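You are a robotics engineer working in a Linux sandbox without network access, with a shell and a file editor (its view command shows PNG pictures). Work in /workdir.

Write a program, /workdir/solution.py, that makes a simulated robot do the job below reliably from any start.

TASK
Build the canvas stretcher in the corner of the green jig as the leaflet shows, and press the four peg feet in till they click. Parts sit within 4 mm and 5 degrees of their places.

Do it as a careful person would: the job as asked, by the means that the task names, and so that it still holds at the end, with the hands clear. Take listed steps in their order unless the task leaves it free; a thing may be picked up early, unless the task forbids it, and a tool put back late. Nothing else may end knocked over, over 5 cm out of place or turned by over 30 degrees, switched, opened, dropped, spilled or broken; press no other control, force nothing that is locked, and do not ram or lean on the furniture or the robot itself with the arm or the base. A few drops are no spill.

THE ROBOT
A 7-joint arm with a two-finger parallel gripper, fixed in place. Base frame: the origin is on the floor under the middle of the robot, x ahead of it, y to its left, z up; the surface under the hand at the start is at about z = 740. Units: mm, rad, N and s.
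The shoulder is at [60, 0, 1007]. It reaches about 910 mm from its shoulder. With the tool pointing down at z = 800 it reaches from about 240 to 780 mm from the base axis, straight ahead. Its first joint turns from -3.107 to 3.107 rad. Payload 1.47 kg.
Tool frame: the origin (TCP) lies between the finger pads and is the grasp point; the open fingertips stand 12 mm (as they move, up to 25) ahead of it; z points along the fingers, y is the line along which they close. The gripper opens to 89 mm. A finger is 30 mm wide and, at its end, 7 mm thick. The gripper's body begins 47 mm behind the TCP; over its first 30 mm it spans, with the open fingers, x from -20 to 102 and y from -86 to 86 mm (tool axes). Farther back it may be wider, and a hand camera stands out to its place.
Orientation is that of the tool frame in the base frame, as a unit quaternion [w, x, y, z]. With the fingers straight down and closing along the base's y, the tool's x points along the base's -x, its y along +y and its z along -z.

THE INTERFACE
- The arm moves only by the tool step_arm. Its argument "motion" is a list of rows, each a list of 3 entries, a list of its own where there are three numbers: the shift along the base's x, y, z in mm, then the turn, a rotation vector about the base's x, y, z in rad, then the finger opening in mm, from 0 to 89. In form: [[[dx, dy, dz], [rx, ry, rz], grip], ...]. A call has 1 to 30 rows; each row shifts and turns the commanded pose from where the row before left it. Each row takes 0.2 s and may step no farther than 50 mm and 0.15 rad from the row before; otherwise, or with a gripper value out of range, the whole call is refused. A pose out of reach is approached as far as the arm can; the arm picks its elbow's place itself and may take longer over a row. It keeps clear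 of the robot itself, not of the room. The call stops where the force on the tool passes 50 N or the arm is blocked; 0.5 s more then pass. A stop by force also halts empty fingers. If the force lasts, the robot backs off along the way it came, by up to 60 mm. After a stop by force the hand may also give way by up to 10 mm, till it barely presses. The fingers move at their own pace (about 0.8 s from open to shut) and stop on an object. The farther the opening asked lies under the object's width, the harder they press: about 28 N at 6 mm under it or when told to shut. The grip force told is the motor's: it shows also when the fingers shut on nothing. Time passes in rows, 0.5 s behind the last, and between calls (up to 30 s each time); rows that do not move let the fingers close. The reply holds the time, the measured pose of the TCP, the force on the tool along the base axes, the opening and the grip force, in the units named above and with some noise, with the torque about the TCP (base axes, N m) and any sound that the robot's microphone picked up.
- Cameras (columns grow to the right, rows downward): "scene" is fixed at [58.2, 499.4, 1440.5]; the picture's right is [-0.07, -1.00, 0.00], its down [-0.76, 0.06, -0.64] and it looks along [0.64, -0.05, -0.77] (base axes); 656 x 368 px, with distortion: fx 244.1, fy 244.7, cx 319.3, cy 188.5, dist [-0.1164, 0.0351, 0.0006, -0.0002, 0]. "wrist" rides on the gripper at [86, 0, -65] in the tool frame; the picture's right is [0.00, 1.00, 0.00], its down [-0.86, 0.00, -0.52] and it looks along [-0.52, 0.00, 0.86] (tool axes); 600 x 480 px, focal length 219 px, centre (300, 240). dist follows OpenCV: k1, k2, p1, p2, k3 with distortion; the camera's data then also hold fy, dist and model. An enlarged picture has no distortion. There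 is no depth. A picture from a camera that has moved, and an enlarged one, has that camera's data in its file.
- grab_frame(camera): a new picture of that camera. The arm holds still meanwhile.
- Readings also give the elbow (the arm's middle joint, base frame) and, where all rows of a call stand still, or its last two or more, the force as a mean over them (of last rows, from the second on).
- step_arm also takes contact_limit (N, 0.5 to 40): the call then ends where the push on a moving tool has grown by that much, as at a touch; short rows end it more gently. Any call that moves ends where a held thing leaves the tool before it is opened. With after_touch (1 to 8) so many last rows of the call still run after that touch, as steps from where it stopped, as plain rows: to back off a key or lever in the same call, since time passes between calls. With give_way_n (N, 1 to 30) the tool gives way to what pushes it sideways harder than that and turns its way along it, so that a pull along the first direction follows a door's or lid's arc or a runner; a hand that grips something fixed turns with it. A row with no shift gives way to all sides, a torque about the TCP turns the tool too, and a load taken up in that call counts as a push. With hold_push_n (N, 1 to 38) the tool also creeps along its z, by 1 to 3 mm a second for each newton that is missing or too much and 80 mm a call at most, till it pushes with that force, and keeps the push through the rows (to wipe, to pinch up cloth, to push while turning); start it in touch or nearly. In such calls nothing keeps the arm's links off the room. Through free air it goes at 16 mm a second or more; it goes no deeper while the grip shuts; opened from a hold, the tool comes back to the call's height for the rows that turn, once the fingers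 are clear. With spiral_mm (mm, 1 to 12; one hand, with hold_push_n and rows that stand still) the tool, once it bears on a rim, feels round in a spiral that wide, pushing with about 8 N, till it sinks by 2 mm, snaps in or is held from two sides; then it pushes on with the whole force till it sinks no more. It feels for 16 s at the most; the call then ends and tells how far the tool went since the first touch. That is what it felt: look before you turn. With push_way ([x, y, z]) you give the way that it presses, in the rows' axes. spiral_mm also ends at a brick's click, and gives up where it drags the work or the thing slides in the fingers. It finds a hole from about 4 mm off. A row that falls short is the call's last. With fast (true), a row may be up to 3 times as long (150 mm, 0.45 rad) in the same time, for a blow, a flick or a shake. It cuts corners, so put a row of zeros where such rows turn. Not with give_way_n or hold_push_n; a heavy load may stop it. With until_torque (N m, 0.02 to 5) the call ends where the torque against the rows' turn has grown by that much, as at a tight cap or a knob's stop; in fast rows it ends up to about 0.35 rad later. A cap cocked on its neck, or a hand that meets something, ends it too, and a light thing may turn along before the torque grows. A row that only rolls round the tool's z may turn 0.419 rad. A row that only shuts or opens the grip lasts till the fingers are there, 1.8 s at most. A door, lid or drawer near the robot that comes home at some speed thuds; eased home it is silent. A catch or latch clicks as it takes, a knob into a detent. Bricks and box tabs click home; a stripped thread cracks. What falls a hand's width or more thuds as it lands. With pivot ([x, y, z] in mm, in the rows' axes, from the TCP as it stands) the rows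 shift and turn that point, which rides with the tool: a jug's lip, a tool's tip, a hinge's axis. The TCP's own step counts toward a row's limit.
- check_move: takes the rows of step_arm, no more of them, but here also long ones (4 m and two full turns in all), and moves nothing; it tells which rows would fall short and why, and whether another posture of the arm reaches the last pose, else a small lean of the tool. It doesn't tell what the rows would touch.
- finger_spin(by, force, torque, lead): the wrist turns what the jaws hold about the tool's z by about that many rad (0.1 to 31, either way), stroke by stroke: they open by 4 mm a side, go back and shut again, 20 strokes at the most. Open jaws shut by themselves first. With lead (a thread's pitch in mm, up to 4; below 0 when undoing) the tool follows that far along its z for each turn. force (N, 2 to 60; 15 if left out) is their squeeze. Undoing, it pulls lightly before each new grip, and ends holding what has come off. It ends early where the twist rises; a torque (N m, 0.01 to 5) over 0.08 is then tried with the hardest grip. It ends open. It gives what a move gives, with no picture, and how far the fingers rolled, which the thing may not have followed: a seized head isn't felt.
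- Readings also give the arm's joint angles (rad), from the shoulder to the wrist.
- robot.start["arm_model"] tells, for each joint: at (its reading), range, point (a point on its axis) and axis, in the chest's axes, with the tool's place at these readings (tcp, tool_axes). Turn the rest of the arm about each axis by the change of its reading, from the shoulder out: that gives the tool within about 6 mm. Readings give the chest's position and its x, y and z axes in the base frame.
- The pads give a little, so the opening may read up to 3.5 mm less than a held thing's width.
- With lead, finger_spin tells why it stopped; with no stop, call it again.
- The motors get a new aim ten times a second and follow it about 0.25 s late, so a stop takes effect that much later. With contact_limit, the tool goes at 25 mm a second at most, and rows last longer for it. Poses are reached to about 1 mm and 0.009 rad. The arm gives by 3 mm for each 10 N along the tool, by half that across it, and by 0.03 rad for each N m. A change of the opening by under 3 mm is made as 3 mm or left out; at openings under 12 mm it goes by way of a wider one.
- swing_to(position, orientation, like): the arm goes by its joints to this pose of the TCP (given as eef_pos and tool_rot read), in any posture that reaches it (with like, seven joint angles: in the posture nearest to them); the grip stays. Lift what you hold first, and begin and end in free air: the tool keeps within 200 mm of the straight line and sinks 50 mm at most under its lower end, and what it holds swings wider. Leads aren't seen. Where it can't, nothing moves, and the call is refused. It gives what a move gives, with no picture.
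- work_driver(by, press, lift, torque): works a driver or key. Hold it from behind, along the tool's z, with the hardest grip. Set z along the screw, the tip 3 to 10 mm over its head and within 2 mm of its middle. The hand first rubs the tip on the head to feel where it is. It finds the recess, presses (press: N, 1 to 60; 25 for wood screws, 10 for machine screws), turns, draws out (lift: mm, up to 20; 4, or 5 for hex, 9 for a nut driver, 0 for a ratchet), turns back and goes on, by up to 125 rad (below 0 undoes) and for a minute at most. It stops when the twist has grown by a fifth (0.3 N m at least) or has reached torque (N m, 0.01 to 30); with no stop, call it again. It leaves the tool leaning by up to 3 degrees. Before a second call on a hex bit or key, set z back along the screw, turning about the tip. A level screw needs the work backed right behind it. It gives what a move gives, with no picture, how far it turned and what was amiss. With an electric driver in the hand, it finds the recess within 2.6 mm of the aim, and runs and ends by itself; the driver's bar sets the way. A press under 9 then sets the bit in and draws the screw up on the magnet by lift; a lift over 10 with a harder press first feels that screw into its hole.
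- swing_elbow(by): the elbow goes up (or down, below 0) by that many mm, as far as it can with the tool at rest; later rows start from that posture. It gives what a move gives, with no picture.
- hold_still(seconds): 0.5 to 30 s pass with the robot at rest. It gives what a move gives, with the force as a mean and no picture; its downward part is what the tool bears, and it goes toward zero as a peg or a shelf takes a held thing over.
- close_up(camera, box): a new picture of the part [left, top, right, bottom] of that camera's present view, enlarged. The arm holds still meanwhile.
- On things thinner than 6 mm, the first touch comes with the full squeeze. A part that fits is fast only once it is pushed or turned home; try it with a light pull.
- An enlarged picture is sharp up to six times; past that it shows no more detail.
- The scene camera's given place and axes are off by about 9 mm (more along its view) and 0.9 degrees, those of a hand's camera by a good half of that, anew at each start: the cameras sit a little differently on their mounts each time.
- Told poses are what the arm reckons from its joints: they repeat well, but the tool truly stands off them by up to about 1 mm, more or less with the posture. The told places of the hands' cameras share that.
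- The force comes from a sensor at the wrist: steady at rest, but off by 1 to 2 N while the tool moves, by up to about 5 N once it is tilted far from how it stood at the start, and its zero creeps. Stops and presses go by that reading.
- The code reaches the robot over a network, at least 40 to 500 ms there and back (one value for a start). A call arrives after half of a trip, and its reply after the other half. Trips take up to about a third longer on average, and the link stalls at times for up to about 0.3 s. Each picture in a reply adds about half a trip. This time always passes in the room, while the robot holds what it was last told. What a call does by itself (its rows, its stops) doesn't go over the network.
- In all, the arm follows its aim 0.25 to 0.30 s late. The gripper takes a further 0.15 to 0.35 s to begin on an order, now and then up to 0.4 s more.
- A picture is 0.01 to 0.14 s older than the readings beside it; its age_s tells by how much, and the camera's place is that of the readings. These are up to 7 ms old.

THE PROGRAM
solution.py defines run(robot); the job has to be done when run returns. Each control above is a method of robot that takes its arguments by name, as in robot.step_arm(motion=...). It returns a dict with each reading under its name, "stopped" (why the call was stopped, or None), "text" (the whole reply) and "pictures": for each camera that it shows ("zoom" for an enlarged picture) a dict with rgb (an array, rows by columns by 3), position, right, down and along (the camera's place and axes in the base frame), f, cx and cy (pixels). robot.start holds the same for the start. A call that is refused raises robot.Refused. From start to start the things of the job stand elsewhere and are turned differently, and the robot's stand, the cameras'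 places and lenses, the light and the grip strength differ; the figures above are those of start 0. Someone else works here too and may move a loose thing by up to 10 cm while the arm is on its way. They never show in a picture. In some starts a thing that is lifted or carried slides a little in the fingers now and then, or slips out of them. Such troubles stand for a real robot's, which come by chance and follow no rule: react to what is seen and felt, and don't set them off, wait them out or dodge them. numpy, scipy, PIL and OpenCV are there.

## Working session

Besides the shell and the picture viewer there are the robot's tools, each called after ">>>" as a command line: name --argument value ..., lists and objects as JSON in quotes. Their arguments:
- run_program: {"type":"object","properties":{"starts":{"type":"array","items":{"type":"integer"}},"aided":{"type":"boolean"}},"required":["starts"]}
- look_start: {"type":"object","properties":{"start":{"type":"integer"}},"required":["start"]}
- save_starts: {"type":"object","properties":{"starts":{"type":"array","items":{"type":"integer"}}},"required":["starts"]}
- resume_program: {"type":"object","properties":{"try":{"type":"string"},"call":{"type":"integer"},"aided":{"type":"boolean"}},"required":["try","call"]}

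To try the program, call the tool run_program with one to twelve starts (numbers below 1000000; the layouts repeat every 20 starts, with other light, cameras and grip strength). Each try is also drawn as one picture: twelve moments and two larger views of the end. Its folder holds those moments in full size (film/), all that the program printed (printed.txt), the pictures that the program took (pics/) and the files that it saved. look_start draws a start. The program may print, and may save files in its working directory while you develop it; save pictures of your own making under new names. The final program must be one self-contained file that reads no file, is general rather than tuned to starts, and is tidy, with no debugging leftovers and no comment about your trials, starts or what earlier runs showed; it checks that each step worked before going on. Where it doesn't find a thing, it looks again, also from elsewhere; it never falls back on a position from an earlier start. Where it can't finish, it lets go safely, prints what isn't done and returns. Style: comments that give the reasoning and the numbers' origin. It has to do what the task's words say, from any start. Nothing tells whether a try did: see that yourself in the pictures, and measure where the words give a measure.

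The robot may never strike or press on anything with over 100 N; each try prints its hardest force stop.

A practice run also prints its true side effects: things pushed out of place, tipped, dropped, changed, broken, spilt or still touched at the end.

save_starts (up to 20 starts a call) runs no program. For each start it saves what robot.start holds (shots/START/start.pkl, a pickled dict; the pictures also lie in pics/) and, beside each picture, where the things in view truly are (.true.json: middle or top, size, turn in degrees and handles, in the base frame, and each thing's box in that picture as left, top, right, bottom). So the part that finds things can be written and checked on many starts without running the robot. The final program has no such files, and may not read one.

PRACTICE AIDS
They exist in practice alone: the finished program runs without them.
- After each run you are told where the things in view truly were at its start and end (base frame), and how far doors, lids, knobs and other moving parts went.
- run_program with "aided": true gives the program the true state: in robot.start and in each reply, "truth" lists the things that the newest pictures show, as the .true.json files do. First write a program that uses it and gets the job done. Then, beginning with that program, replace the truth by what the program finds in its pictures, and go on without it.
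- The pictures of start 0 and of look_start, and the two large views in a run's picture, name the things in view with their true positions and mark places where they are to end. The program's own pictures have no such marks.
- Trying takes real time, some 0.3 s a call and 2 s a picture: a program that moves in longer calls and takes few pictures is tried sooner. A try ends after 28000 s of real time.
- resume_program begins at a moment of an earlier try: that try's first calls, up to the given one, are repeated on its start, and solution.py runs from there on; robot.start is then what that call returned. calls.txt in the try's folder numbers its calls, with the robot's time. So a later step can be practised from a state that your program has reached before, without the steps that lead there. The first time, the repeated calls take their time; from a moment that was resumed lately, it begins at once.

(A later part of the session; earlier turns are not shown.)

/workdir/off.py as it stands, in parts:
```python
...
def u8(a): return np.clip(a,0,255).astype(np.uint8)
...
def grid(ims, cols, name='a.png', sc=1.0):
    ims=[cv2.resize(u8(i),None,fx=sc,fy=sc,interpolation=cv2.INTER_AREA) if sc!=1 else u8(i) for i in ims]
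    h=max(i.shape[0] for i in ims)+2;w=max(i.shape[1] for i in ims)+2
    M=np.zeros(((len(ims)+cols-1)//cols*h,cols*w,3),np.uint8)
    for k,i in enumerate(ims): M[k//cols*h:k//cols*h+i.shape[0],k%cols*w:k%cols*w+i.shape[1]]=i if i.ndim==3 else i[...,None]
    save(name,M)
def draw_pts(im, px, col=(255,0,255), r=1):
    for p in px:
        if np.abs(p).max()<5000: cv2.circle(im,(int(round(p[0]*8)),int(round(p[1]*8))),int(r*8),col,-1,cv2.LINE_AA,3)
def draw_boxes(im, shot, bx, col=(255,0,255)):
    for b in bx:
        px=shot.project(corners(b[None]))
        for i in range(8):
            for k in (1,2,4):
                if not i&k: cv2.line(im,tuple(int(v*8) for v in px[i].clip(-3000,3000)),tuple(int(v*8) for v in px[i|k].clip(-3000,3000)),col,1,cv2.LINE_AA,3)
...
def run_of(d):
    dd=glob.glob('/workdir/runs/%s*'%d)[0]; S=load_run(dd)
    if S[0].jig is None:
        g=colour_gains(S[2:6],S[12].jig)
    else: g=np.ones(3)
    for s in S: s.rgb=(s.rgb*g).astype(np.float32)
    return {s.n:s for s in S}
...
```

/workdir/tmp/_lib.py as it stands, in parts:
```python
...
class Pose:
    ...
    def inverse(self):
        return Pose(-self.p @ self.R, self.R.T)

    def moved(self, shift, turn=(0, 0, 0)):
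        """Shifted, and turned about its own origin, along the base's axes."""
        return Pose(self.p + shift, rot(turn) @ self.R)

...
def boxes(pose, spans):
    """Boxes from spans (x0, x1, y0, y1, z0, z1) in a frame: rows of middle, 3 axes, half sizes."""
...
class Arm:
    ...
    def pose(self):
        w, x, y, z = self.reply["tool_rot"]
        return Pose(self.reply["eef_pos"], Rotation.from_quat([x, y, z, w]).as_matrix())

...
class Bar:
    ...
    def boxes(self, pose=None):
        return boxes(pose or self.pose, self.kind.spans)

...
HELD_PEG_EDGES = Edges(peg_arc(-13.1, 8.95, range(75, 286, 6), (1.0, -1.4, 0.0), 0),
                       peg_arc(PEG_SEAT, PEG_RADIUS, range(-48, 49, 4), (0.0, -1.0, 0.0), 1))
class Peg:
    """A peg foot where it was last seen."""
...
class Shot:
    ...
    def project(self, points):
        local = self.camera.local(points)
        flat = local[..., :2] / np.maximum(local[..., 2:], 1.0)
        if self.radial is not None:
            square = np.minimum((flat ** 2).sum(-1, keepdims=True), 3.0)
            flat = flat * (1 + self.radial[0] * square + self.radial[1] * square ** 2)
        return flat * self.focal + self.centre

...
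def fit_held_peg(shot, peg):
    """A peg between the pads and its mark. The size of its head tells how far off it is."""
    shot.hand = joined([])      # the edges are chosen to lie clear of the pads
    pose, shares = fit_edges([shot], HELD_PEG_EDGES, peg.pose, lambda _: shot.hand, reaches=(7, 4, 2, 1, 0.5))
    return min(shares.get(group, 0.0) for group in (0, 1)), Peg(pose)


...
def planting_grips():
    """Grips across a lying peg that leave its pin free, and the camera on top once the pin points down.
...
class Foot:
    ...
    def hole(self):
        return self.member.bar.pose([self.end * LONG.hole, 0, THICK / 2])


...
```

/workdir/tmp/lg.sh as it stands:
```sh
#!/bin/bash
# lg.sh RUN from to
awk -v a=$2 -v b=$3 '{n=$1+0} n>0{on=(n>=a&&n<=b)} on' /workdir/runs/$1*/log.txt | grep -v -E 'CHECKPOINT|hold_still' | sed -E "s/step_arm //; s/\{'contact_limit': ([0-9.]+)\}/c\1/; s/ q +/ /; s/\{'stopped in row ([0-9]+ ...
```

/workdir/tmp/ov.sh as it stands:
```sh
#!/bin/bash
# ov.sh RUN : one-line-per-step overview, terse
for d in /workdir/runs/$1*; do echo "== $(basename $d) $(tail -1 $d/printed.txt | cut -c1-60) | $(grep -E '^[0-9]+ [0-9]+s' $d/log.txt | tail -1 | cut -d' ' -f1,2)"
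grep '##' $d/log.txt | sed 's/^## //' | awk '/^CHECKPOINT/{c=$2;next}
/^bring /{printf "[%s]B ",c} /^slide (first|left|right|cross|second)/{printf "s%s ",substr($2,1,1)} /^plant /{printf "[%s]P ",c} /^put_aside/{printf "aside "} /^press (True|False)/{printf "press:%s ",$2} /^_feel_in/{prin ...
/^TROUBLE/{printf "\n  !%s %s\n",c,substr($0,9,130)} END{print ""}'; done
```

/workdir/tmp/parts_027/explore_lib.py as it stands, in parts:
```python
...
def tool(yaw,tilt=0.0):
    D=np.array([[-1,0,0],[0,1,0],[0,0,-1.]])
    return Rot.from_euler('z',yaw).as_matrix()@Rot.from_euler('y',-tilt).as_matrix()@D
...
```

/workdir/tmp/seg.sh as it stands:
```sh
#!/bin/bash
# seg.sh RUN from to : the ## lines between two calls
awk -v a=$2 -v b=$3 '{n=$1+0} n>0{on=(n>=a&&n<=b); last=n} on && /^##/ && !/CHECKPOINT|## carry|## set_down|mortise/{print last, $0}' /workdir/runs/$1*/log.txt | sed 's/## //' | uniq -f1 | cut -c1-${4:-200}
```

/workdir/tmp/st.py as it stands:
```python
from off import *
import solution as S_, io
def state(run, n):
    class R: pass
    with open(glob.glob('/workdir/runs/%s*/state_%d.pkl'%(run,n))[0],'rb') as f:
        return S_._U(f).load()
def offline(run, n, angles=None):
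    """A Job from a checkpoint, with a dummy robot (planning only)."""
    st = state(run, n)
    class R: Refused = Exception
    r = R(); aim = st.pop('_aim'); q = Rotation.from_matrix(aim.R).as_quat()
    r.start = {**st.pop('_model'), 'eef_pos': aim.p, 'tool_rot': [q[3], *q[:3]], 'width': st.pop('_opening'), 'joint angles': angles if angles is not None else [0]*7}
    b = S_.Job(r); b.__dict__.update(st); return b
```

>>> run_program --starts '[37,38,39,40,41,56]'

```text
start 37: the program ran to its end; ended at 1158 s after 764 calls; force stops 0; side effects: none; picture: runs/030_start37/film.png
truly, at the start (base frame, mm): long bar middle [441.0, 454.0, 755.0], turned 175.0 degrees; long bar middle [477.0, 315.0, 755.0], turned -11.0 degrees; cross brace middle [416.0, 392.0, 755.0], turned 175.0 degrees; short bar middle [459.0, -164.0, 755.0], turned -180.0 degrees; short bar middle [452.0, -230.0, 755.0], turned -180.0 degrees; peg foot middle [339.0, -375.0, 749.0], turned 99.0 degrees; peg foot middle [307.0, -254.0, 749.0], turned 130.0 degrees; peg foot middle [466.0, -333.0, 751.0], turned -117.0 degrees; peg foot middle [609.0, -239.0, 749.0], turned -77.0 degrees; corner jig middle [455.0, 60.0, 754.0], turned -90.0 degrees; short bar board middle [455.0, -230.0, 749.0], turned -90.0 degrees; stretcher leaflet middle [746.0, 28.0, 873.0], turned -86.0 degrees
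truly, at the end (base frame, mm): long bar middle [390.0, 63.0, 769.0], turned 90.0 degrees; long bar middle [559.0, 63.0, 769.0], turned -90.0 degrees; cross brace middle [475.0, 63.0, 769.0], turned 0.0 degrees; short bar middle [475.0, 173.0, 769.0], turned 180.0 degrees; short bar middle [475.0, -48.0, 769.0], turned -180.0 degrees; peg foot middle [390.0, -47.0, 785.0], turned 143.0 degrees; peg foot middle [560.0, -47.0, 785.0], turned -68.0 degrees; peg foot middle [390.0, 173.0, 785.0], turned 97.0 degrees; peg foot middle [559.0, 173.0, 785.0], turned 91.0 degrees; corner jig middle [455.0, 60.0, 754.0], turned -90.0 degrees; stretcher leaflet middle [746.0, 28.0, 873.0], turned -86.0 degrees; short bar board middle [470.0, -230.0, 749.0], turned -90.0 degrees; long bar board middle [436.0, 390.0, 743.0], turned -95.0 degrees
Looking again: stopped in row 5: the held thing left the tool; the commanded pose is now the measured one.
Looking again: stopped in row 10: the held thing left the tool; the commanded pose is now the measured one.
Looking again: the cross brace is not where it was.
Looking again: the peg foot is not where it was.
The stretcher is built and its four pegs have clicked in.
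calls 764

start 38: the program ran to its end; ended at 2007 s after 1051 calls; force stops 0; side effects: st foot3 on the floor; picture: runs/030_start38/film.png
truly, at the start (base frame, mm): long bar middle [135.0, 650.0, 755.0], turned -135.0 degrees; long bar middle [228.0, 562.0, 755.0], turned -135.0 degrees; cross brace middle [166.0, 590.0, 755.0], turned -135.0 degrees; short bar middle [547.0, 244.0, 755.0], turned -135.0 degrees; short bar middle [588.0, 192.0, 755.0], turned -135.0 degrees; peg foot middle [486.0, 92.0, 749.0], turned -35.0 degrees; peg foot middle [652.0, 57.0, 749.0], turned 27.0 degrees; peg foot middle [685.0, 320.0, 749.0], turned 28.0 degrees; peg foot middle [691.0, 126.0, 749.0], turned -58.0 degrees; corner jig middle [385.0, 400.0, 754.0], turned -45.0 degrees; stretcher leaflet middle [549.0, 660.0, 873.0], turned -40.0 degrees; short bar board middle [590.0, 194.0, 749.0], turned -45.0 degrees
truly, at the end (base frame, mm): long bar middle [337.0, 357.0, 769.0], turned 135.0 degrees; long bar middle [457.0, 476.0, 769.0], turned -45.0 degrees; cross brace middle [397.0, 417.0, 769.0], turned 45.0 degrees; short bar middle [319.0, 494.0, 769.0], turned -135.0 degrees; short bar middle [475.0, 339.0, 769.0], turned -135.0 degrees; peg foot middle [535.0, 399.0, 785.0], turned 123.0 degrees; peg foot middle [259.0, 434.0, 785.0], turned 137.0 degrees; peg foot middle [379.0, 554.0, 785.0], turned 180.0 degrees; corner jig middle [385.0, 400.0, 754.0], turned -45.0 degrees; long bar board middle [180.0, 605.0, 743.0], turned -45.0 degrees; stretcher leaflet middle [549.0, 660.0, 873.0], turned -40.0 degrees; short bar board middle [595.0, 196.0, 749.0], turned -44.0 degrees
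truly, parts that move: brown carton back bottom flap turns from 90 (shut) to 0 (open) degrees: 0 at the start, 0 to 0 on the way, 0 at the end; brown carton front bottom flap turns from 90 (shut) to 0 (open) degrees: 0 at the start, 0 to 0 on the way, 0 at the end; brown carton left bottom flap turns from 90 (shut) to 0 (open) degrees: 0 at the start, 0 to 0 on the way, 0 at the end
Looking again: stopped in row 12: the held thing left the tool; the commanded pose is now the measured one.
Looking again: stopped in row 17: the held thing left the tool; the commanded pose is now the measured one.
Looking again: stopped in row 3: the held thing left the tool; the commanded pose is now the measured one.
Looking again: no peg foot is to be seen.
Looking again: no peg foot is to be seen.
Looking again: no peg foot is to be seen.
Looking again: no peg foot is to be seen.
Looking again: no peg foot is to be seen.
Looking again: no peg foot is to be seen.
Looking again: no peg foot is to be seen.
Looking again: no peg foot is to be seen.
Looking again: no peg foot is to be seen.
Looking again: no peg foot is to be seen.
Looking again: no peg foot is to be seen.
Looking again: no peg foot is to be seen.
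Looking again: no peg foot is to be seen.
Looking again: no peg foot is to be seen.
Looking again: no peg foot is to be seen.
Looking again: no peg foot is to be seen.
Looking again: no peg foot is to be seen.
Giving up: no peg foot is to be seen.
Not done: near right peg.
calls 1051

start 39: the program ran to its end; ended at 1017 s after 604 calls; force stops 0; side effects: none; picture: runs/030_start39/film.png
truly, at the start (base frame, mm): long bar middle [428.0, 301.0, 755.0], turned 174.0 degrees; long bar middle [418.0, 173.0, 755.0], turned 174.0 degrees; cross brace middle [401.0, 239.0, 755.0], turned 174.0 degrees; short bar middle [459.0, -264.0, 755.0], turned -180.0 degrees; short bar middle [452.0, -330.0, 755.0], turned -180.0 degrees; peg foot middle [295.0, -474.0, 749.0], turned 104.0 degrees; peg foot middle [292.0, -354.0, 749.0], turned 21.0 degrees; peg foot middle [512.0, -372.0, 755.0], turned 178.0 degrees; peg foot middle [622.0, -333.0, 749.0], turned -168.0 degrees; short bar board middle [455.0, -330.0, 749.0], turned -90.0 degrees; corner jig middle [455.0, -40.0, 754.0], turned -90.0 degrees
truly, at the end (base frame, mm): long bar middle [390.0, -37.0, 769.0], turned 90.0 degrees; long bar middle [560.0, -35.0, 769.0], turned -90.0 degrees; cross brace middle [475.0, -36.0, 769.0], turned 0.0 degrees; short bar middle [475.0, 74.0, 769.0], turned -180.0 degrees; short bar middle [475.0, -146.0, 769.0], turned 0.0 degrees; peg foot middle [390.0, -147.0, 785.0], turned -152.0 degrees; peg foot middle [390.0, 73.0, 785.0], turned 121.0 degrees; peg foot middle [560.0, -145.0, 785.0], turned 69.0 degrees; peg foot middle [560.0, 75.0, 785.0], turned 89.0 degrees; corner jig middle [455.0, -40.0, 754.0], turned -90.0 degrees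; long bar board middle [421.0, 237.0, 743.0], turned -96.0 degrees; short bar board middle [466.0, -331.0, 749.0], turned -90.0 degrees; stretcher leaflet middle [779.0, 50.0, 873.0], turned -95.0 degrees
Looking again: the peg foot is not where it was.
Looking again: no clear way for the arm.
The stretcher is built and its four pegs have clicked in.
calls 601

start 40: the program ran to its end; ended at 981 s after 648 calls; force stops 0; side effects: none; picture: runs/030_start40/film.png
truly, at the start (base frame, mm): long bar middle [172.0, 597.0, 755.0], turned -131.0 degrees; long bar middle [271.0, 517.0, 755.0], turned -131.0 degrees; cross brace middle [207.0, 541.0, 755.0], turned -131.0 degrees; short bar middle [582.0, 209.0, 755.0], turned -135.0 degrees; short bar middle [553.0, 92.0, 755.0], turned -128.0 degrees; peg foot middle [559.0, -9.0, 749.0], turned 0.0 degrees; peg foot middle [654.0, 60.0, 755.0], turned 54.0 degrees; peg foot middle [716.0, 296.0, 749.0], turned -76.0 degrees; peg foot middle [771.0, 242.0, 749.0], turned -43.0 degrees; corner jig middle [421.0, 364.0, 754.0], turned -45.0 degrees; long bar board middle [220.0, 556.0, 743.0], turned -41.0 degrees
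truly, at the end (base frame, mm): long bar middle [371.0, 322.0, 769.0], turned 135.0 degrees; long bar middle [492.0, 441.0, 769.0], turned -45.0 degrees; cross brace middle [432.0, 382.0, 769.0], turned -135.0 degrees; short bar middle [354.0, 459.0, 769.0], turned -135.0 degrees; short bar middle [510.0, 303.0, 769.0], turned 45.0 degrees; peg foot middle [449.0, 244.0, 785.0], turned -89.0 degrees; peg foot middle [294.0, 400.0, 785.0], turned 153.0 degrees; peg foot middle [414.0, 519.0, 785.0], turned 165.0 degrees; peg foot middle [569.0, 363.0, 785.0], turned -62.0 degrees; corner jig middle [421.0, 364.0, 754.0], turned -45.0 degrees; stretcher leaflet middle [724.0, 499.0, 873.0], turned -47.0 degrees; short bar board middle [635.0, 165.0, 749.0], turned -44.0 degrees; long bar board middle [220.0, 556.0, 743.0], turned -41.0 degrees
truly, parts that move: brown carton back bottom flap turns from 90 (shut) to 0 (open) degrees: 0 at the start, 0 to 0 on the way, 0 at the end; brown carton front bottom flap turns from 90 (shut) to 0 (open) degrees: 0 at the start, 0 to 0 on the way, 0 at the end; brown carton left bottom flap turns from 90 (shut) to 0 (open) degrees: 0 at the start, 0 to 0 on the way, 0 at the end
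Looking again: stopped in row 11: the held thing left the tool; the commanded pose is now the measured one.
Looking again: stopped in row 27: the held thing left the tool; the commanded pose is now the measured one.
The stretcher is built and its four pegs have clicked in.
calls 648

start 41: the program ran to its end; ended at 1034 s after 697 calls; force stops 0; side effects: none; picture: runs/030_start41/film.png
truly, at the start (base frame, mm): long bar middle [82.0, 702.0, 755.0], turned -136.0 degrees; long bar middle [173.0, 613.0, 755.0], turned -136.0 degrees; cross brace middle [112.0, 642.0, 755.0], turned -136.0 degrees; short bar middle [511.0, 279.0, 755.0], turned -135.0 degrees; short bar middle [553.0, 228.0, 755.0], turned -135.0 degrees; peg foot middle [422.0, 180.0, 751.0], turned -151.0 degrees; peg foot middle [580.0, 50.0, 749.0], turned -154.0 degrees; peg foot middle [745.0, 272.0, 749.0], turned -8.0 degrees; peg foot middle [668.0, 286.0, 754.0], turned 79.0 degrees; short bar board middle [555.0, 230.0, 749.0], turned -45.0 degrees; corner jig middle [350.0, 435.0, 754.0], turned -45.0 degrees
truly, at the end (base frame, mm): long bar middle [301.0, 392.0, 769.0], turned 135.0 degrees; long bar middle [421.0, 511.0, 769.0], turned -45.0 degrees; cross brace middle [362.0, 452.0, 769.0], turned 45.0 degrees; short bar middle [283.0, 529.0, 769.0], turned -135.0 degrees; short bar middle [440.0, 374.0, 769.0], turned -135.0 degrees; peg foot middle [343.0, 589.0, 785.0], turned 169.0 degrees; peg foot middle [379.0, 314.0, 785.0], turned 86.0 degrees; peg foot middle [223.0, 469.0, 785.0], turned 73.0 degrees; peg foot middle [499.0, 434.0, 785.0], turned -92.0 degrees; corner jig middle [350.0, 435.0, 754.0], turned -45.0 degrees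; stretcher leaflet middle [569.0, 585.0, 873.0], turned -46.0 degrees; short bar board middle [556.0, 229.0, 749.0], turned -45.0 degrees; long bar board middle [126.0, 656.0, 743.0], turned -46.0 degrees
Looking again: the fingers did not close on the peg foot.
The stretcher is built and its four pegs have clicked in.
calls 697

start 56: the program ran to its end; ended at 1087 s after 623 calls; force stops 0; side effects: none; picture: runs/030_start56/film.png
truly, at the start (base frame, mm): long bar middle [40.0, 668.0, 755.0], turned -134.0 degrees; long bar middle [135.0, 581.0, 755.0], turned -134.0 degrees; cross brace middle [72.0, 609.0, 755.0], turned -134.0 degrees; short bar middle [385.0, 181.0, 755.0], turned 49.0 degrees; short bar middle [465.0, 153.0, 755.0], turned -126.0 degrees; peg foot middle [564.0, 51.0, 749.0], turned -94.0 degrees; peg foot middle [476.0, 41.0, 749.0], turned 91.0 degrees; peg foot middle [639.0, 287.0, 749.0], turned -158.0 degrees; peg foot middle [662.0, 202.0, 754.0], turned -96.0 degrees; corner jig middle [315.0, 400.0, 754.0], turned -45.0 degrees; stretcher leaflet middle [544.0, 563.0, 873.0], turned -46.0 degrees; short bar board middle [520.0, 194.0, 749.0], turned -45.0 degrees
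truly, at the end (base frame, mm): long bar middle [266.0, 356.0, 769.0], turned 135.0 degrees; long bar middle [386.0, 477.0, 769.0], turned -45.0 degrees; cross brace middle [326.0, 416.0, 769.0], turned 45.0 degrees; short bar middle [248.0, 494.0, 769.0], turned 45.0 degrees; short bar middle [404.0, 339.0, 769.0], turned 45.0 degrees; peg foot middle [344.0, 279.0, 785.0], turned 163.0 degrees; peg foot middle [463.0, 399.0, 785.0], turned -36.0 degrees; peg foot middle [308.0, 554.0, 785.0], turned -44.0 degrees; peg foot middle [188.0, 434.0, 785.0], turned -8.0 degrees; corner jig middle [315.0, 400.0, 754.0], turned -45.0 degrees; stretcher leaflet middle [544.0, 563.0, 873.0], turned -46.0 degrees; short bar board middle [523.0, 197.0, 749.0], turned -46.0 degrees; long bar board middle [86.0, 623.0, 743.0], turned -44.0 degrees
The stretcher is built and its four pegs have clicked in.
calls 623
```

```bash
cd /workdir; tmp/ov.sh 030 | cut -c1-200 | grep -v "^$" | grep -v "no peg foot" | head -70; tmp/seg.sh 030_start38 300 760 220 | grep -v check_frame | head -70
```

```text
== 030_start37 calls 764 | 764 1158s
[53]B sf [97]B 
  !97 in carry stopped in row 5: the held thing left the tool; the commanded pose is now the measured one
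[133]B sl sl [190]B sr sr [246]B 
  !246 in carry stopped in row 10: the held thing left the tool; the commanded pose is now the measured one
[279]B 
  !279 in pick_up the cross brace is not where it was
[308]B sc sc [366]B ss [410]P 
  !410 in pick_up the peg foot is not where it was
[442]P aside [465]P in:True press:True [509]P aside [533]P in:True press:True [580]P aside [605]P in:True press:True [650]P aside [674]P in:True press:True sl sl sr 
== 030_start38 calls 1051 | 1051 2006s
[57]B sf sf [116]B sl sl [173]B sr sr [229]B sc sc [289]B 
  !289 in carry stopped in row 12: the held thing left the tool; the commanded pose is now the measured one
[324]B ss [367]P aside [390]P in:True press:True [434]P 
  !434 in carry stopped in row 17: the held thing left the tool; the commanded pose is now the measured one
[471]P in:True press:True [516]P 
  !516 in _aim_peg stopped in row 3: the held thing left the tool; the commanded pose is now the measured one
sr sr sl sl sl sr sc ss [688]P in:True press:True [732]P 
[753]P 
[770]P 
[790]P 
[809]P 
[826]P 
[846]P 
[865]P 
[882]P 
[902]P 
[921]P 
[938]P 
[958]P 
[977]P 
[994]P 
[1014]P 
[1033]P 
[1050]P 
== 030_start39 calls 601 | 601 1016s
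[55]B sf sf [114]B sl sl sl [186]B sr sr sr [258]B sc sc [317]B ss ss [377]P in:True press:True [418]P aside 
  !418 in pick_up the peg foot is not where it was
[451]P in:True press:True [492]P in:True press:True [534]P in:True 
  !564 in press no clear way for the arm
press:True 
== 030_start40 calls 648 | 648 981s
[53]B sf [97]B sl sl sl [170]B sr sr [227]B sc sc [285]B 
  !285 in carry stopped in row 11: the held thing left the tool; the commanded pose is now the measured one
[323]B ss ss [382]P in:True press:True [424]P aside [449]P in:True press:True [497]P aside [522]P in:True press:True [567]P 
  !567 in carry stopped in row 27: the held thing left the tool; the commanded pose is now the measured one
[604]P in:True press:True 
== 030_start41 calls 697 | 697 1034s
[55]B sf [99]B sl sl sl sl sf [202]B sr sr [259]B sc sc sc [333]B ss sl sc sr [424]P in:True press:True [475]P aside [499]P in:True press:True [545]P aside [569]P in:True press:True [614]P 
  !614 in pick_up the fingers did not close on the peg foot
[654]P in:True press:True 
== 030_start56 calls 623 | 623 1087s
[55]B sf [100]B sl sl [157]B sr sr [214]B sc sc [273]B ss [326]P in:True press:True [381]P aside [405]P in:True press:True [450]P aside [475]P in:True press:True sl sf sr sr [583]P in:True press:True 
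303 TROUBLE in carry stopped in row 12: the held thing left the tool; the commanded pose is now the measured one
321 survey peg f[297.7, -146.8, -13.1]/-172 peg f[265.1, 158.9, -5.5]/-111 peg f[408.6, 18.1, -10.7]/78 peg f[432.6, -49.1, -10.6]/-109 long [-264.9, -27.5, -4.7]/69 (9s)
324 bring second long bar
328 inspect long [-264.8, -27.2, -5.3]/69 
328 pick_up long [-264.8, -27.2, -5.3]/69 w34/58 cost 0.0 hold [ 0.  0. 20.] lean 0
338 measure_held_bar [ 0.1  0.  19.8] [-1.  0.  0.]
339 measure_held_bar [-0.5  0.  19.3] [-1.    -0.    -0.003] 
348 slide second long bar
366 slide bias 0.70 -0.01 
367 plant far left peg
372 inspect peg f[269.9, 161.0, -10.6]/-106 
372 put_aside peg foot
372 pick_up peg f[269.9, 161.0, -10.6]/-106 w19/41 cost 0.0 hold [ 0.  0. 18.] lean 0
390 plant far left peg
396 inspect peg f[276.9, 64.2, -4.6]/179 
396 pick_up peg f[276.9, 64.2, -4.6]/179 w19/41 cost 0.0 hold [-6.  0. 21.] lean 23
409 _aim_peg in hand [ 2.4  0.8 20.6] [-0.91  0.01  0.41] hole off [-0.5  0.2  0. ] 
412 _feel_in True [-0.1  0.3 -6.5] n412 pads 0.1 
415 press far left peg
433 press True 
434 plant far right peg
440 inspect peg f[294.6, -145.3, -10.4]/-170 
440 pick_up peg f[294.6, -145.3, -10.4]/-170 w19/33 cost 0.4 hold [-6.  0. 21.] lean 23
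451 TROUBLE in carry stopped in row 17: the held thing left the tool; the commanded pose is now the measured one
468 survey peg f[266.8, -45.5, -5.0]/49 peg f[408.8, 17.2, -11.3]/78 peg f[432.8, -49.9, -11.1]/-108 
471 plant far right peg
477 inspect peg f[267.2, -44.4, -4.2]/49 
477 pick_up peg f[267.2, -44.4, -4.2]/49 w19/41 cost 0.0 hold [-6.  0. 21.] lean 24
491 _aim_peg in hand [ 0.8 -0.  20.1] [-0.92  0.01  0.39] hole off [0.4 0.1 0. ] 
494 _feel_in True [-0.5  0.3 -7.7] n494 pads 0.1 
497 press far right peg
515 press True 
516 plant near left peg
522 inspect peg f[408.4, 17.8, -10.9]/78 
522 pick_up peg f[408.4, 17.8, -10.9]/78 w19/27 cost 0.7 hold [-6.  0. 21.] lean 23
538 TROUBLE in _aim_peg stopped in row 3: the held thing left the tool; the commanded pose is now the measured one
558 survey peg f[432.3, -49.2, -11.4]/-108 
561 slide right short bar
576 slide bias -1.55 -0.15 
577 slide right short bar
591 slide bias -0.90 0.12 
592 slide left short bar
606 slide bias -0.65 0.06 
607 slide left short bar
621 slide bias -0.52 -0.14 
622 slide left short bar
636 slide bias -0.62 -0.25 
637 slide right short bar
651 slide bias -0.90 -0.05 
652 slide cross brace
668 slide bias -0.63 -0.13 
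669 slide second long bar
687 slide bias 0.75 0.15 
688 plant near left peg
694 inspect peg f[432.8, -49.2, -10.6]/-109 
694 pick_up peg f[432.8, -49.2, -10.6]/-109 w19/41 cost 0.0 hold [-6.  0. 21.] lean 24
709 _aim_peg in hand [ 1.9  0.5 21.2] [-0.92  0.01  0.4 ] hole off [-0.2  0.1  0. ] 
712 _feel_in True [ 0.1 -0.5 -7.3] n712 pads 0.1 
715 press near left peg
731 press True 
732 plant near right peg
732 TROUBLE in plant no peg foot is to be seen
750 survey  
753 plant near right peg
753 TROUBLE in plant no peg foot is to be seen
```

View /workdir/runs/030_start38/film.png

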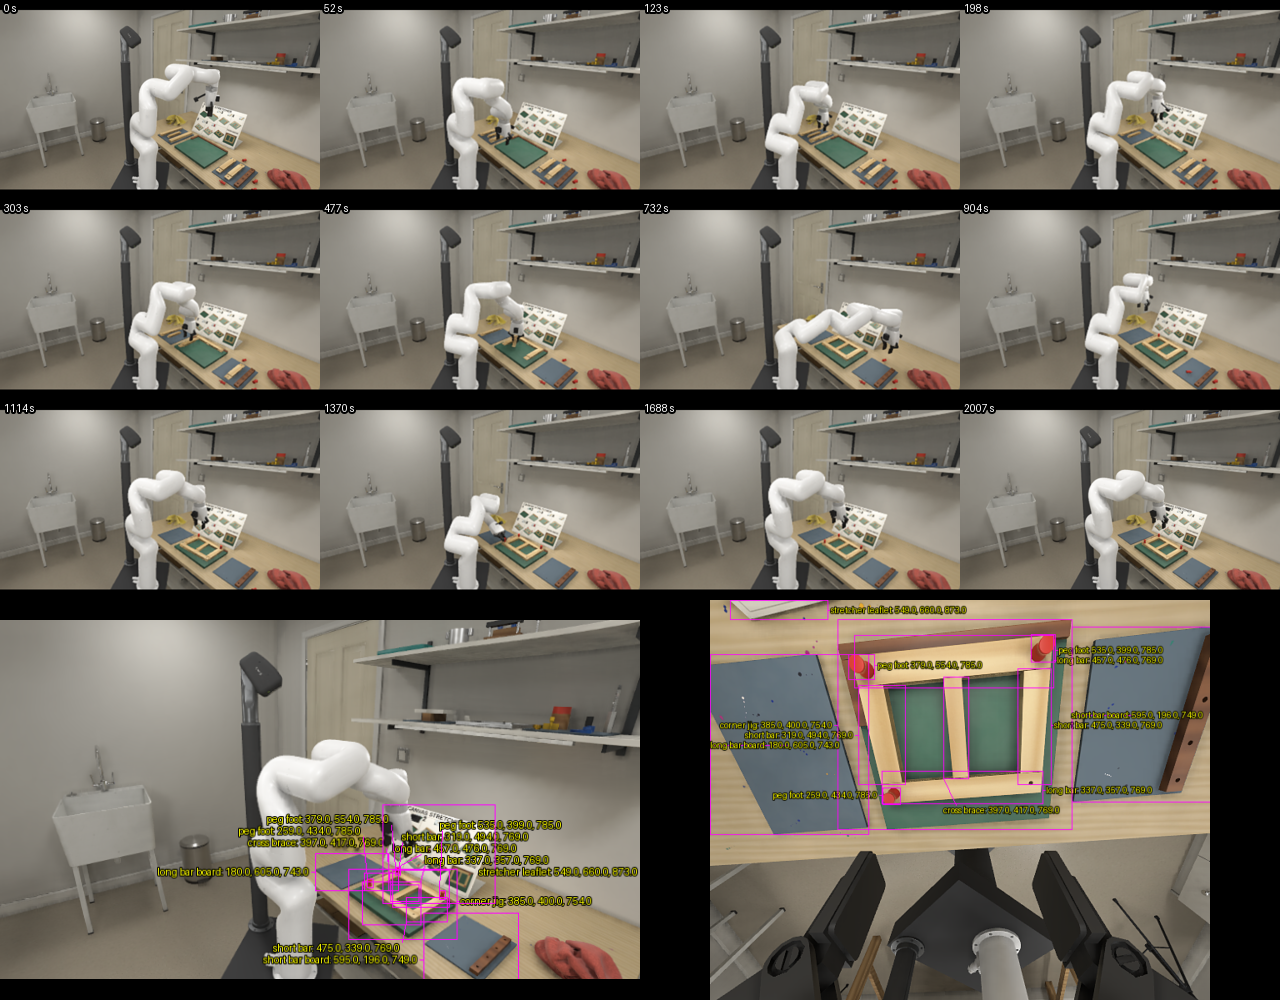

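```bash
cd /workdir && tmp/lg.sh 030_start38 526 542 330 | sed -E 's/\[-?[0-9]\.[0-9]{3},[^]]*\]//' | cut -c1-260; tmp/seg.sh 030_start38 510 690 220 | grep check_frame
```

```text
526 n1 d[ 0.1 -0.3 -34.7] g27 -> [680.8, 118.6, 814.5] F [-0.9, 0.7, -0.6] w 26.4  
527 close_up 'box': [247, 193, 347, 273]}
528 n4 d[ 0.6 0.4 -10. ] g27 -> [681.7, 118.6, 805.4] F [-0.6, 0.1, -0.1] w 26.4  
529 n4 d[-0. 0.3 -3. ] w0.01 g27 -> [681.5, 119.5, 802.2] F [-0.8, 0.3, 0.0] w 26.4  
530 n10 d[ 0. 0. -28.] g27 c4.0 -> [681.8, 119.1, 774.2] F [-0.8, 0.1, 0.0] w 26.4  
531 n12 d[ 0. 0. -7.1] g27 c2.5 -> [681.8, 118.7, 769.1] F [-0.8, 0.5, 0.6] w 26.4  r12 TOUCH
532 n1 d[0. 0. 0.] g0 -> [681.8, 119.3, 769.2] F [-0.8, 0.1, 0.2] w 18.8  
## carry 
534 n30 d[-385.3 295.8 57.4] w2.03 g0 -> [296.7, 415.2, 825.9] F [-1.0, -0.1, -0.2] w 18.8  
535 n3 d[-51.4 33.2 -3.5] w0.26 g0 -> [245.3, 447.8, 822.9] F [-1.1, 0.0, 0.4] w 17.6  
536 n2 d[ 0. 0. 23.] g0 -> [244.5, 447.8, 845.7] F [-1.5, 0.1, 0.1] w 17.2  
537 close_up 'box': [244, 268, 350, 352]}
538 n3 d[ 1.7 -0.6 -38.9] w0.32 g0 -> [246.6, 447.7, 807.6] F [-0.8, -0.2, -0.2] w 0.0  r3 stopped in row 3: the held thing left the tool; the commanded pose is 
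## TROUBLE in _aim_peg stopped in row 3: the held thing left the tool; the commanded pose is now the measured one
539 n1 d[0. 0. 0.] g0 -> [246.5, 447.7, 807.5] F [-0.8, 0.0, 0.0] w 0.0  {'heard': 'thud'} 
540 n3 d[ 0. 0. 45.] g0 -> [246.6, 447.7, 852.5] F [-0.8, 0.1, 0.1] w 0.0  {'heard': 'thud, thud, thud, thud'} 
541 n1 d[0. 0. 0.] g89 -> [246.7, 447.9, 852.4] F [-0.7, 0.2, 0.4] w 88.8  
515 check_frame *-0.6,-0.6,-0.3,-0.5 | *0.1,0.4,0.0,0.0 | *0.5,0.8,-0.2,-0.2 | *-0.2,0.9,0.1,0.1 | *0.7,0.7,0.2,0.5  jig [385.6 398.7] -45.03 
560 check_frame *-0.5,-0.5,-0.4,-1.0 | *-0.0,-0.0,0.5,0.5 | 1.3,13.8,-8.5,-8.0 | -1.1,9.8,1.1,1.5 | 14.6,13.3,-27.8,-4.2  jig [385.6 398.7] -45.01 
576 check_frame *-0.6,-0.6,-0.4,-1.0 | *0.1,0.1,0.8,0.8 | 0.8,4.3,-6.9,-6.9 | -0.8,10.1,-0.9,-0.5 | 4.1,2.8,-27.8,-3.8  jig [385.5 398.6] -45.01 
591 check_frame *0.1,0.1,-0.3,-0.9 | -0.0,-2.5,0.5,0.5 | -0.1,-1.6,-5.8,-5.8 | -0.6,9.2,-0.9,-0.6 | -0.8,-2.3,-28.5,-3.6  jig [385.5 398.8] -44.99 
606 check_frame *1.1,1.1,-0.4,-0.6 | -1.1,-0.8,0.8,0.8 | 0.2,4.1,-7.9,-7.9 | -0.9,8.4,-1.1,-0.8 | 4.8,3.5,-27.5,-4.1  jig [385.5 398.6] -45.02 
621 check_frame *1.1,1.1,-0.4,-0.5 | -0.0,0.9,0.6,0.6 | 0.2,4.1,-7.2,-7.2 | -0.9,8.5,-1.0,-0.7 | 4.5,3.2,-27.5,-4.0  jig [385.4 399. ] -45.02 
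636 check_frame *1.2,1.2,-0.4,-0.5 | *-0.1,-0.0,0.7,0.7 | 0.2,4.1,-7.2,-7.1 | -0.9,8.5,-1.1,-0.8 | 4.5,3.2,-27.6,-4.0  jig [385.5 398.7] -45.00 
651 check_frame *0.7,0.7,-0.4,-0.5 | *0.0,-1.1,0.6,0.6 | *-0.1,0.5,-6.2,-6.2 | -0.3,9.1,-1.1,-0.8 | 0.5,-0.8,-27.9,-3.9  jig [385.4 398.7] -45.01 
668 check_frame *0.5,0.5,-0.2,-0.4 | *-0.0,-1.1,0.5,0.5 | *-0.0,0.6,-6.8,-6.8 | *-0.2,0.2,-0.1,-0.1 | 0.5,-0.8,-27.9,-4.2  jig [385.5 398.7] -45.01 
687 check_frame *0.8,0.8,-0.3,-0.4 | *-0.1,-0.7,0.5,0.5 | *-0.5,0.1,-3.5,-3.5 | *-0.2,-0.5,-0.1,-0.1 | *-0.4,-0.4,0.6,-0.2  jig [385.5 398.8] -44.99 
```

```bash
cd /workdir && for f in runs/0{19,24,26,27,30}*/log.txt; do grep -n -B3 -A1 "left the tool" $f | grep -v "^--" | grep -E "step_arm" | grep -E "left the tool" | sed -E 's/\[-?[0-9]\.[0-9]{3},[^]]*\]//' | cut -c1-230 | sed "s|^|$(basename $(dirname $f)) |"; done
```

```text
019_start0 208:185 285s step_arm n30 d[-65.1 158.6  31.8] w2.63 g0  -> [506.3, 205.2, 806.8] F [-0.1, -0.1, -0.3] w 0.0 q  {'stopped in row 23': 'the held thing left the tool; the commanded pose is now the measured one'} stopped in row 23: t
024_start24 68:67 119s step_arm n20 d[229.  -69.1  30.8] w1.64 g0  -> [305.4, 429.4, 805.1] F [-0.2, 0.2, -0.1] w 0.0 q  {'stopped in row 10': 'the held thing left the tool; the commanded pose is now the measured one'} stopped in row 10: the 
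024_start24 252:225 387s step_arm n4 d[  0.   0. -12.] w0.00 g0 {'contact_limit': 4.0} -> [479.0, 270.3, 804.7] F [0.3, 0.1, 0.4] w 0.0 q  {'stopped in row 1': 'the held thing left the tool; the commanded pose is now the measured one'} stoppe
026_start28 399:349 571s step_arm n18 d[-90.8 -57.1  38.6] w1.34 g0  -> [706.8, 231.0, 806.1] F [0.8, -0.7, 0.2] w 0.0 q  {'stopped in row 12': 'the held thing left the tool; the commanded pose is now the measured one'} stopped in row 12: the
026_start30 417:367 550s step_arm n30 d[-132.3  452.    58.6] w1.80 g0  -> [526.4, 226.9, 838.1] F [0.1, -0.6, 0.2] w 0.0 q  {'stopped in row 15': 'the held thing left the tool; the commanded pose is now the measured one'} stopped in row 15: 
027_start31 618:526 960s step_arm n30 d[-103.5  120.4  -10.3] w2.91 g0  -> [438.6, -236.0, 891.9] F [0.0, -0.8, -0.3] w 0.0 q  {'stopped in row 6': 'the held thing left the tool; the commanded pose is now the measured one'} stopped in row 6: 
027_start32 255:225 400s step_arm n19 d[ 220.2 -191.9   44.4] w0.11 g0  -> [221.1, 469.2, 819.6] F [-1.1, 0.4, -0.4] w 0.0 q  {'stopped in row 9': 'the held thing left the tool; the commanded pose is now the measured one'} stopped in row 9: t
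027_start34 642:548 842s step_arm n19 d[-78.4 111.4 -13.8] w1.85 g0  -> [463.8, -275.5, 835.6] F [0.5, 0.8, -0.4] w 0.0 q  {'stopped in row 1': 'the held thing left the tool; the commanded pose is now the measured one'} stopped in row 1: the 
027_start36 690:524 895s step_arm n30 d[-19.  154.7  58.8] w2.26 g0  -> [471.9, 228.6, 837.2] F [0.0, -0.5, 0.0] w 0.0 q  {'stopped in row 17': 'the held thing left the tool; the commanded pose is now the measured one'} stopped in row 17: the
027_start36 836:658 1100s step_arm n29 d[-178.7  222.4  -13.7] w2.82 g0  -> [237.8, 401.3, 826.2] F [0.4, -0.7, 0.2] w 0.0 q  {'stopped in row 25': 'the held thing left the tool; the commanded pose is now the measured one'} stopped in row 25:
030_start37 122:111 162s step_arm n21 d[-27.6 333.6  44.9] w0.00 g0  -> [458.2, -151.5, 819.4] F [-0.5, -0.2, -0.2] w 0.0 q  {'stopped in row 5': 'the held thing left the tool; the commanded pose is now the measured one'} stopped in row 5: th
030_start37 296:260 391s step_arm n30 d[  32.5 -274.    43.6] w2.56 g0  -> [422.1, 329.4, 819.1] F [-0.4, -0.5, 0.1] w 0.0 q  {'stopped in row 10': 'the held thing left the tool; the commanded pose is now the measured one'} stopped in row 10:
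030_start38 347:303 586s step_arm n23 d[ 170.  -324.2   44.2] w1.57 g0  -> [199.9, 526.1, 818.3] F [-0.4, 0.4, -0.1] w 0.0 q  {'stopped in row 12': 'the held thing left the tool; the commanded pose is now the measured one'} stopped in row 12:
030_start38 517:451 879s step_arm n30 d[ 24.7 236.1  61.1] w2.23 g0  -> [502.9, 197.1, 838.0] F [0.0, 0.5, 0.4] w 0.0 q  {'stopped in row 17': 'the held thing left the tool; the commanded pose is now the measured one'} stopped in row 17: the 
030_start38 614:538 1049s step_arm n3 d[  1.7  -0.6 -38.9] w0.32 g0  -> [246.6, 447.7, 807.6] F [-0.8, -0.2, -0.2] w 0.0 q  {'stopped in row 3': 'the held thing left the tool; the commanded pose is now the measured one'} stopped in row 3: the
030_start40 344:299 428s step_arm n22 d[ 169.3 -307.4   44.3] w1.65 g0  -> [236.1, 479.7, 818.4] F [0.0, 0.4, -0.3] w 0.0 q  {'stopped in row 11': 'the held thing left the tool; the commanded pose is now the measured one'} stopped in row 11: 
030_start40 676:585 886s step_arm n30 d[-96.9 193.9  60.8] w2.24 g0  -> [485.7, 153.1, 832.8] F [0.1, -1.1, 0.8] w 0.0 q  {'stopped in row 27': 'the held thing left the tool; the commanded pose is now the measured one'} stopped in row 27: the
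```

```bash
cd /workdir && cat tmp/v.py; cat > tmp/t38.py <<'E'
from st import *
S=S_
D=run_of('030_start38')
ims=[]
for n in (409,537):
    s=D[n]
    g=planting_grips()[0]
    peg=Peg(s.tool@g.hold.inverse())
    ims.append(u8(s.rgb).copy())
    mark,f=fit_held_peg(s,peg)
    print(n,mark,(s.tool.inverse()@peg.pose).p.round(1),(s.tool.inverse()@f.pose).p.round(1),(s.tool.inverse()@f.pose).x.round(2), s.width)
    im=u8(s.rgb).copy(); draw_pts(im,s.project(peg.pose(HELD_PEG_EDGES.points)),(0,0,255),1.5); draw_pts(im,s.project(f.pose(HELD_PEG_EDGES.points)),(0,255,0),1.5); ims.append(im)
grid(ims,2,sc=0.8)
E
./py tmp/t38.py
```

```text
from off import *
d=sys.argv[1]; S=load_run(glob.glob('/workdir/runs/%s*'%d)[0]); ns=[int(a) for a in sys.argv[3:]]
print([s.n for s in S])
by={s.n:s for s in S}
ims=[label(u8((by[n] if n>=0 else S[n]).rgb).copy(),n) for n in ns]
if ims: grid(ims,int(sys.argv[2]),sc=1.0 if len(ims)<=4 else 0.7)
409 1.0 [ 1.9 -0.  22. ] [ 2.4  0.8 20.6] [-0.91  0.01  0.41] 18.8
537 0.5862068965517241 [ 1.9  0.  22. ] [36.2  0.8 -8. ] [-0.75 -0.01  0.66] 17.2
```

View /workdir/tmp/a.png

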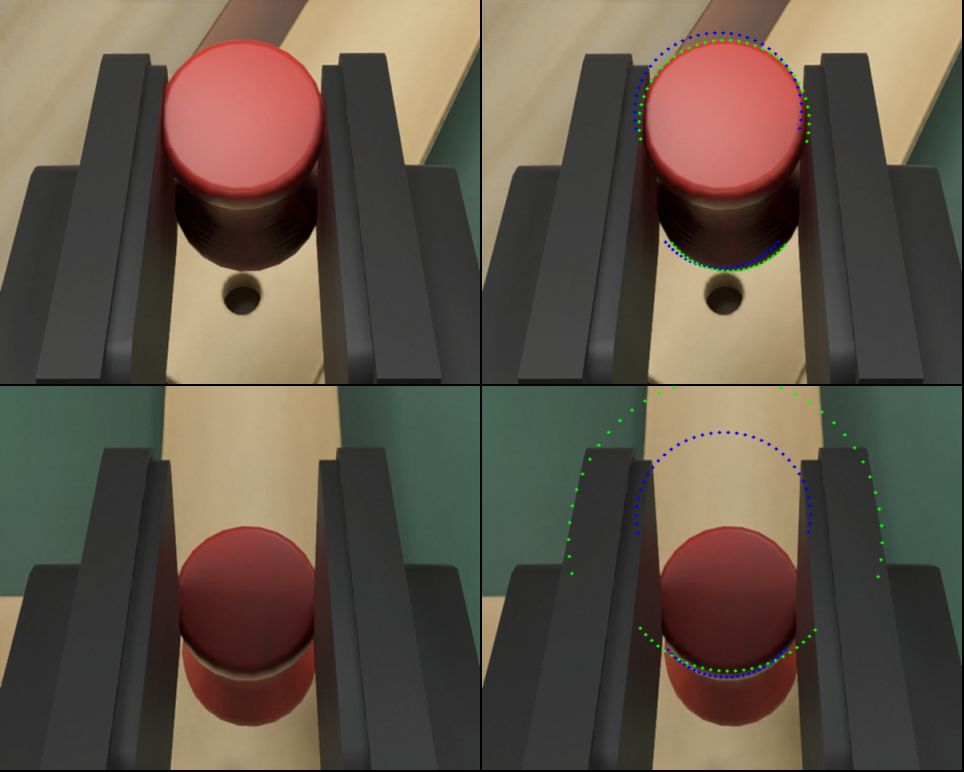

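```bash
cd /workdir && cat > tmp/t38.py <<'E'
from st import *
S=S_
D=run_of('030_start38')
b=offline('030_start38',516)
s=D[537]
im=u8(s.rgb).copy()
for m in b.members: draw_boxes(im,s,m.bar.boxes()[:1],(255,0,255))
g=planting_grips()[0]
base=s.tool@g.hold.inverse()
ims=[im]
for slid in (0,5,10,15,20,25):
    peg=Peg(base.moved(slid*base.x))
    mark,f=fit_held_peg(s,peg)
    print(slid,round(mark,2),(s.tool.inverse()@f.pose).p.round(1),(s.tool.inverse()@f.pose).x.round(2), ((f.pose.p-base.p)@base.R).round(1))
    if slid==15:
        im=u8(s.rgb).copy(); draw_pts(im,s.project(f.pose(HELD_PEG_EDGES.points)),(0,255,0),1.5); draw_pts(im,s.project(b.feet[2].hole[None]),(0,0,255),3); ims.append(im)
grid(ims,2)
E
./py tmp/t38.py
```

```text
0 0.59 [36.2  0.8 -8. ] [-0.75 -0.01  0.66] [-43.1   0.8  14.9]
5 0.86 [-0.5  0.2 17.3] [-0.69  0.01  0.73] [0.5 0.2 5.2]
10 1.0 [-24.7   0.   38. ] [-0.8  -0.01  0.6 ] [30.7  0.  -4.9]
15 0.86 [-13.1   0.7  24.2] [-0.88 -0.01  0.47] [14.7  0.7  3.5]
20 0.89 [-13.4   0.7  24.5] [-0.88 -0.01  0.47] [15.1  0.7  3.4]
25 0.81 [-12.7   0.7  23.9] [-0.88 -0.01  0.48] [14.3  0.7  3.7]
```

View /workdir/tmp/a.png

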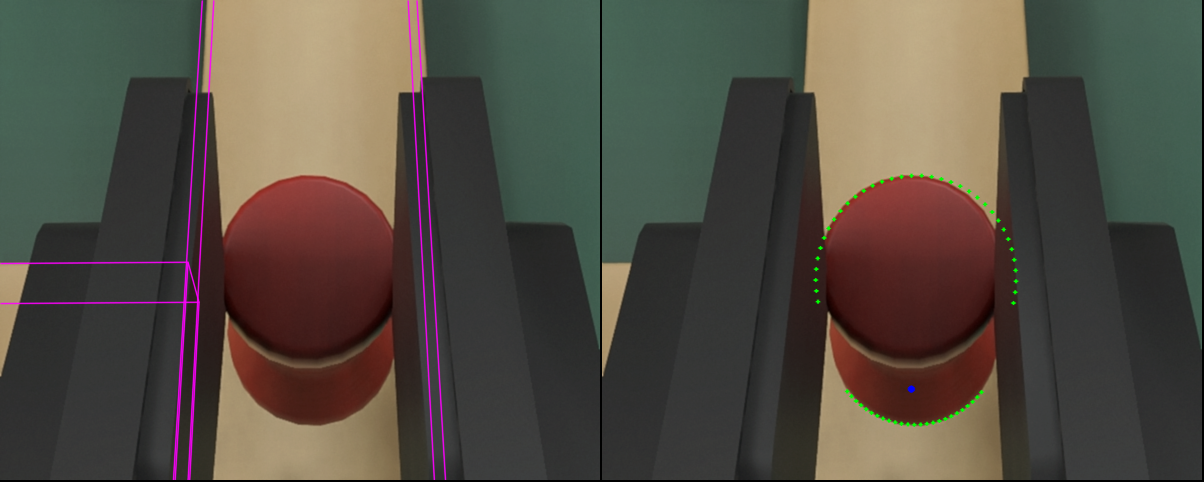

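```bash
cd /workdir && python3 - <<'E'
import re,glob,numpy as np
for f in sorted(glob.glob('runs/0[123]*/log.txt')):
    if int(f[5:8]) not in (19,24,26,27,30): continue
    t=open(f).read(); out=[]
    L=re.findall(r'## measure_held_bar \[([^]]*)\] \[([^]]*)\]',t)
    for a,b in zip(L[::2],L[1::2]):
        d=np.array(b[0].split(),float)-np.array(a[0].split(),float); e=np.array(b[1].split(),float)-np.array(a[1].split(),float)
        if np.abs(d).max()>1.6 or np.abs(e).max()>0.02: out.append('bar %s %s'%(d.round(1),e.round(2)))
    for a in re.findall(r'## _aim_peg in hand \[([^]]*)\] \[([^]]*)\]',t):
        p=np.array(a[0].split(),float); x=np.array(a[1].split(),float)
        if np.abs(p-[2,0,21]).max()>2.6 or abs(x[2]-0.4)>0.08: out.append('peg %s %s'%(p,x))
    print(f[5:16],len(L)//2,t.count('_aim_peg in hand'),'slips',t.count('## TROUBLE in carry stopped'),'|',' ; '.join(out))
E
```

```text
019_start0/ 5 32 slips 1 | 
024_start21 0 0 slips 0 | 
024_start22 5 4 slips 0 | peg [ 2.4  1.5 18.1] [-0.92  0.    0.4 ]
024_start23 5 4 slips 0 | 
024_start24 6 4 slips 1 | bar [-0.3  0.  -1.7] [0.   0.   0.01] ; bar [-35.6   0.   -1. ] [0.   0.   0.02] ; bar [-0.2  0.   3. ] [ 0.   -0.    0.04] ; peg [-0.7 -0.3 23.5] [-0.91 -0.    0.42]
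026_start25 5 4 slips 0 | bar [-3.   0.   0.8] [ 0.  0. -0.] ; peg [-0.6 -0.2 27.1] [-0.95  0.03  0.3 ]
026_start26 5 4 slips 0 | peg [ 1.  -0.7 20.1] [-0.95 -0.02  0.31]
026_start27 5 4 slips 0 | bar [ 2.   0.  -0.6] [ 0.   -0.   -0.01]
026_start28 5 4 slips 1 | 
026_start29 5 4 slips 0 | bar [ 3.9  0.  -0.7] [ 0.  0. -0.] ; bar [ 0.4  0.  -1. ] [ 0.   -0.   -0.03]
026_start30 5 4 slips 1 | bar [0.5 0.  4.3] [ 0.    0.   -0.01] ; peg [ 0.6 -0.1 23.8] [-0.91 -0.01  0.41] ; peg [-1.3  0.9 23. ] [-0.94 -0.01  0.34]
027_start31 5 4 slips 1 | bar [0.  0.  5.1] [ 0.    0.   -0.01] ; bar [1.9 0.  0.3] [ 0. -0.  0.] ; bar [2.4 0.  2.1] [ 0.    0.   -0.01] ; peg [-0.6 -0.6 29.3] [-0.9   0.01  0.43]
027_start32 5 4 slips 1 | 
027_start33 5 4 slips 0 | bar [-3.6  0.   0.6] [0. 0. 0.] ; peg [ 0.3  0.2 27.8] [-0.9   0.07  0.44]
027_start34 5 4 slips 1 | bar [-0.2 -0.   4.5] [ 0.    0.   -0.01] ; bar [-5.5 -0.  -0.5] [ 0.  0. -0.] ; peg [ 2.7  0.1 21.5] [-0.95 -0.02  0.3 ]
027_start35 5 4 slips 0 | 
027_start36 5 4 slips 2 | bar [ 2.1 -0.  -1.3] [ 0. -0.  0.] ; bar [ 2.2  0.  -1. ] [ 0.   -0.   -0.02] ; peg [-0.6  0.7 24.3] [-0.87 -0.    0.5 ]
030_start37 5 4 slips 2 | bar [ 2.2  0.  -0.2] [ 0.   -0.   -0.01]
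030_start38 5 3 slips 2 | 
030_start39 5 4 slips 0 | 
030_start40 5 4 slips 2 | bar [ 0.5 -0.  -2.3] [-0.    0.    0.05] ; peg [-1.7  0.2 24.1] [-0.89 -0.    0.45]
030_start41 5 4 slips 0 | bar [ 4.3  0.  -1.2] [ 0.    0.   -0.01] ; bar [ 1.7 -0.   3.3] [0. 0. 0.]
030_start56 5 4 slips 0 | 
```

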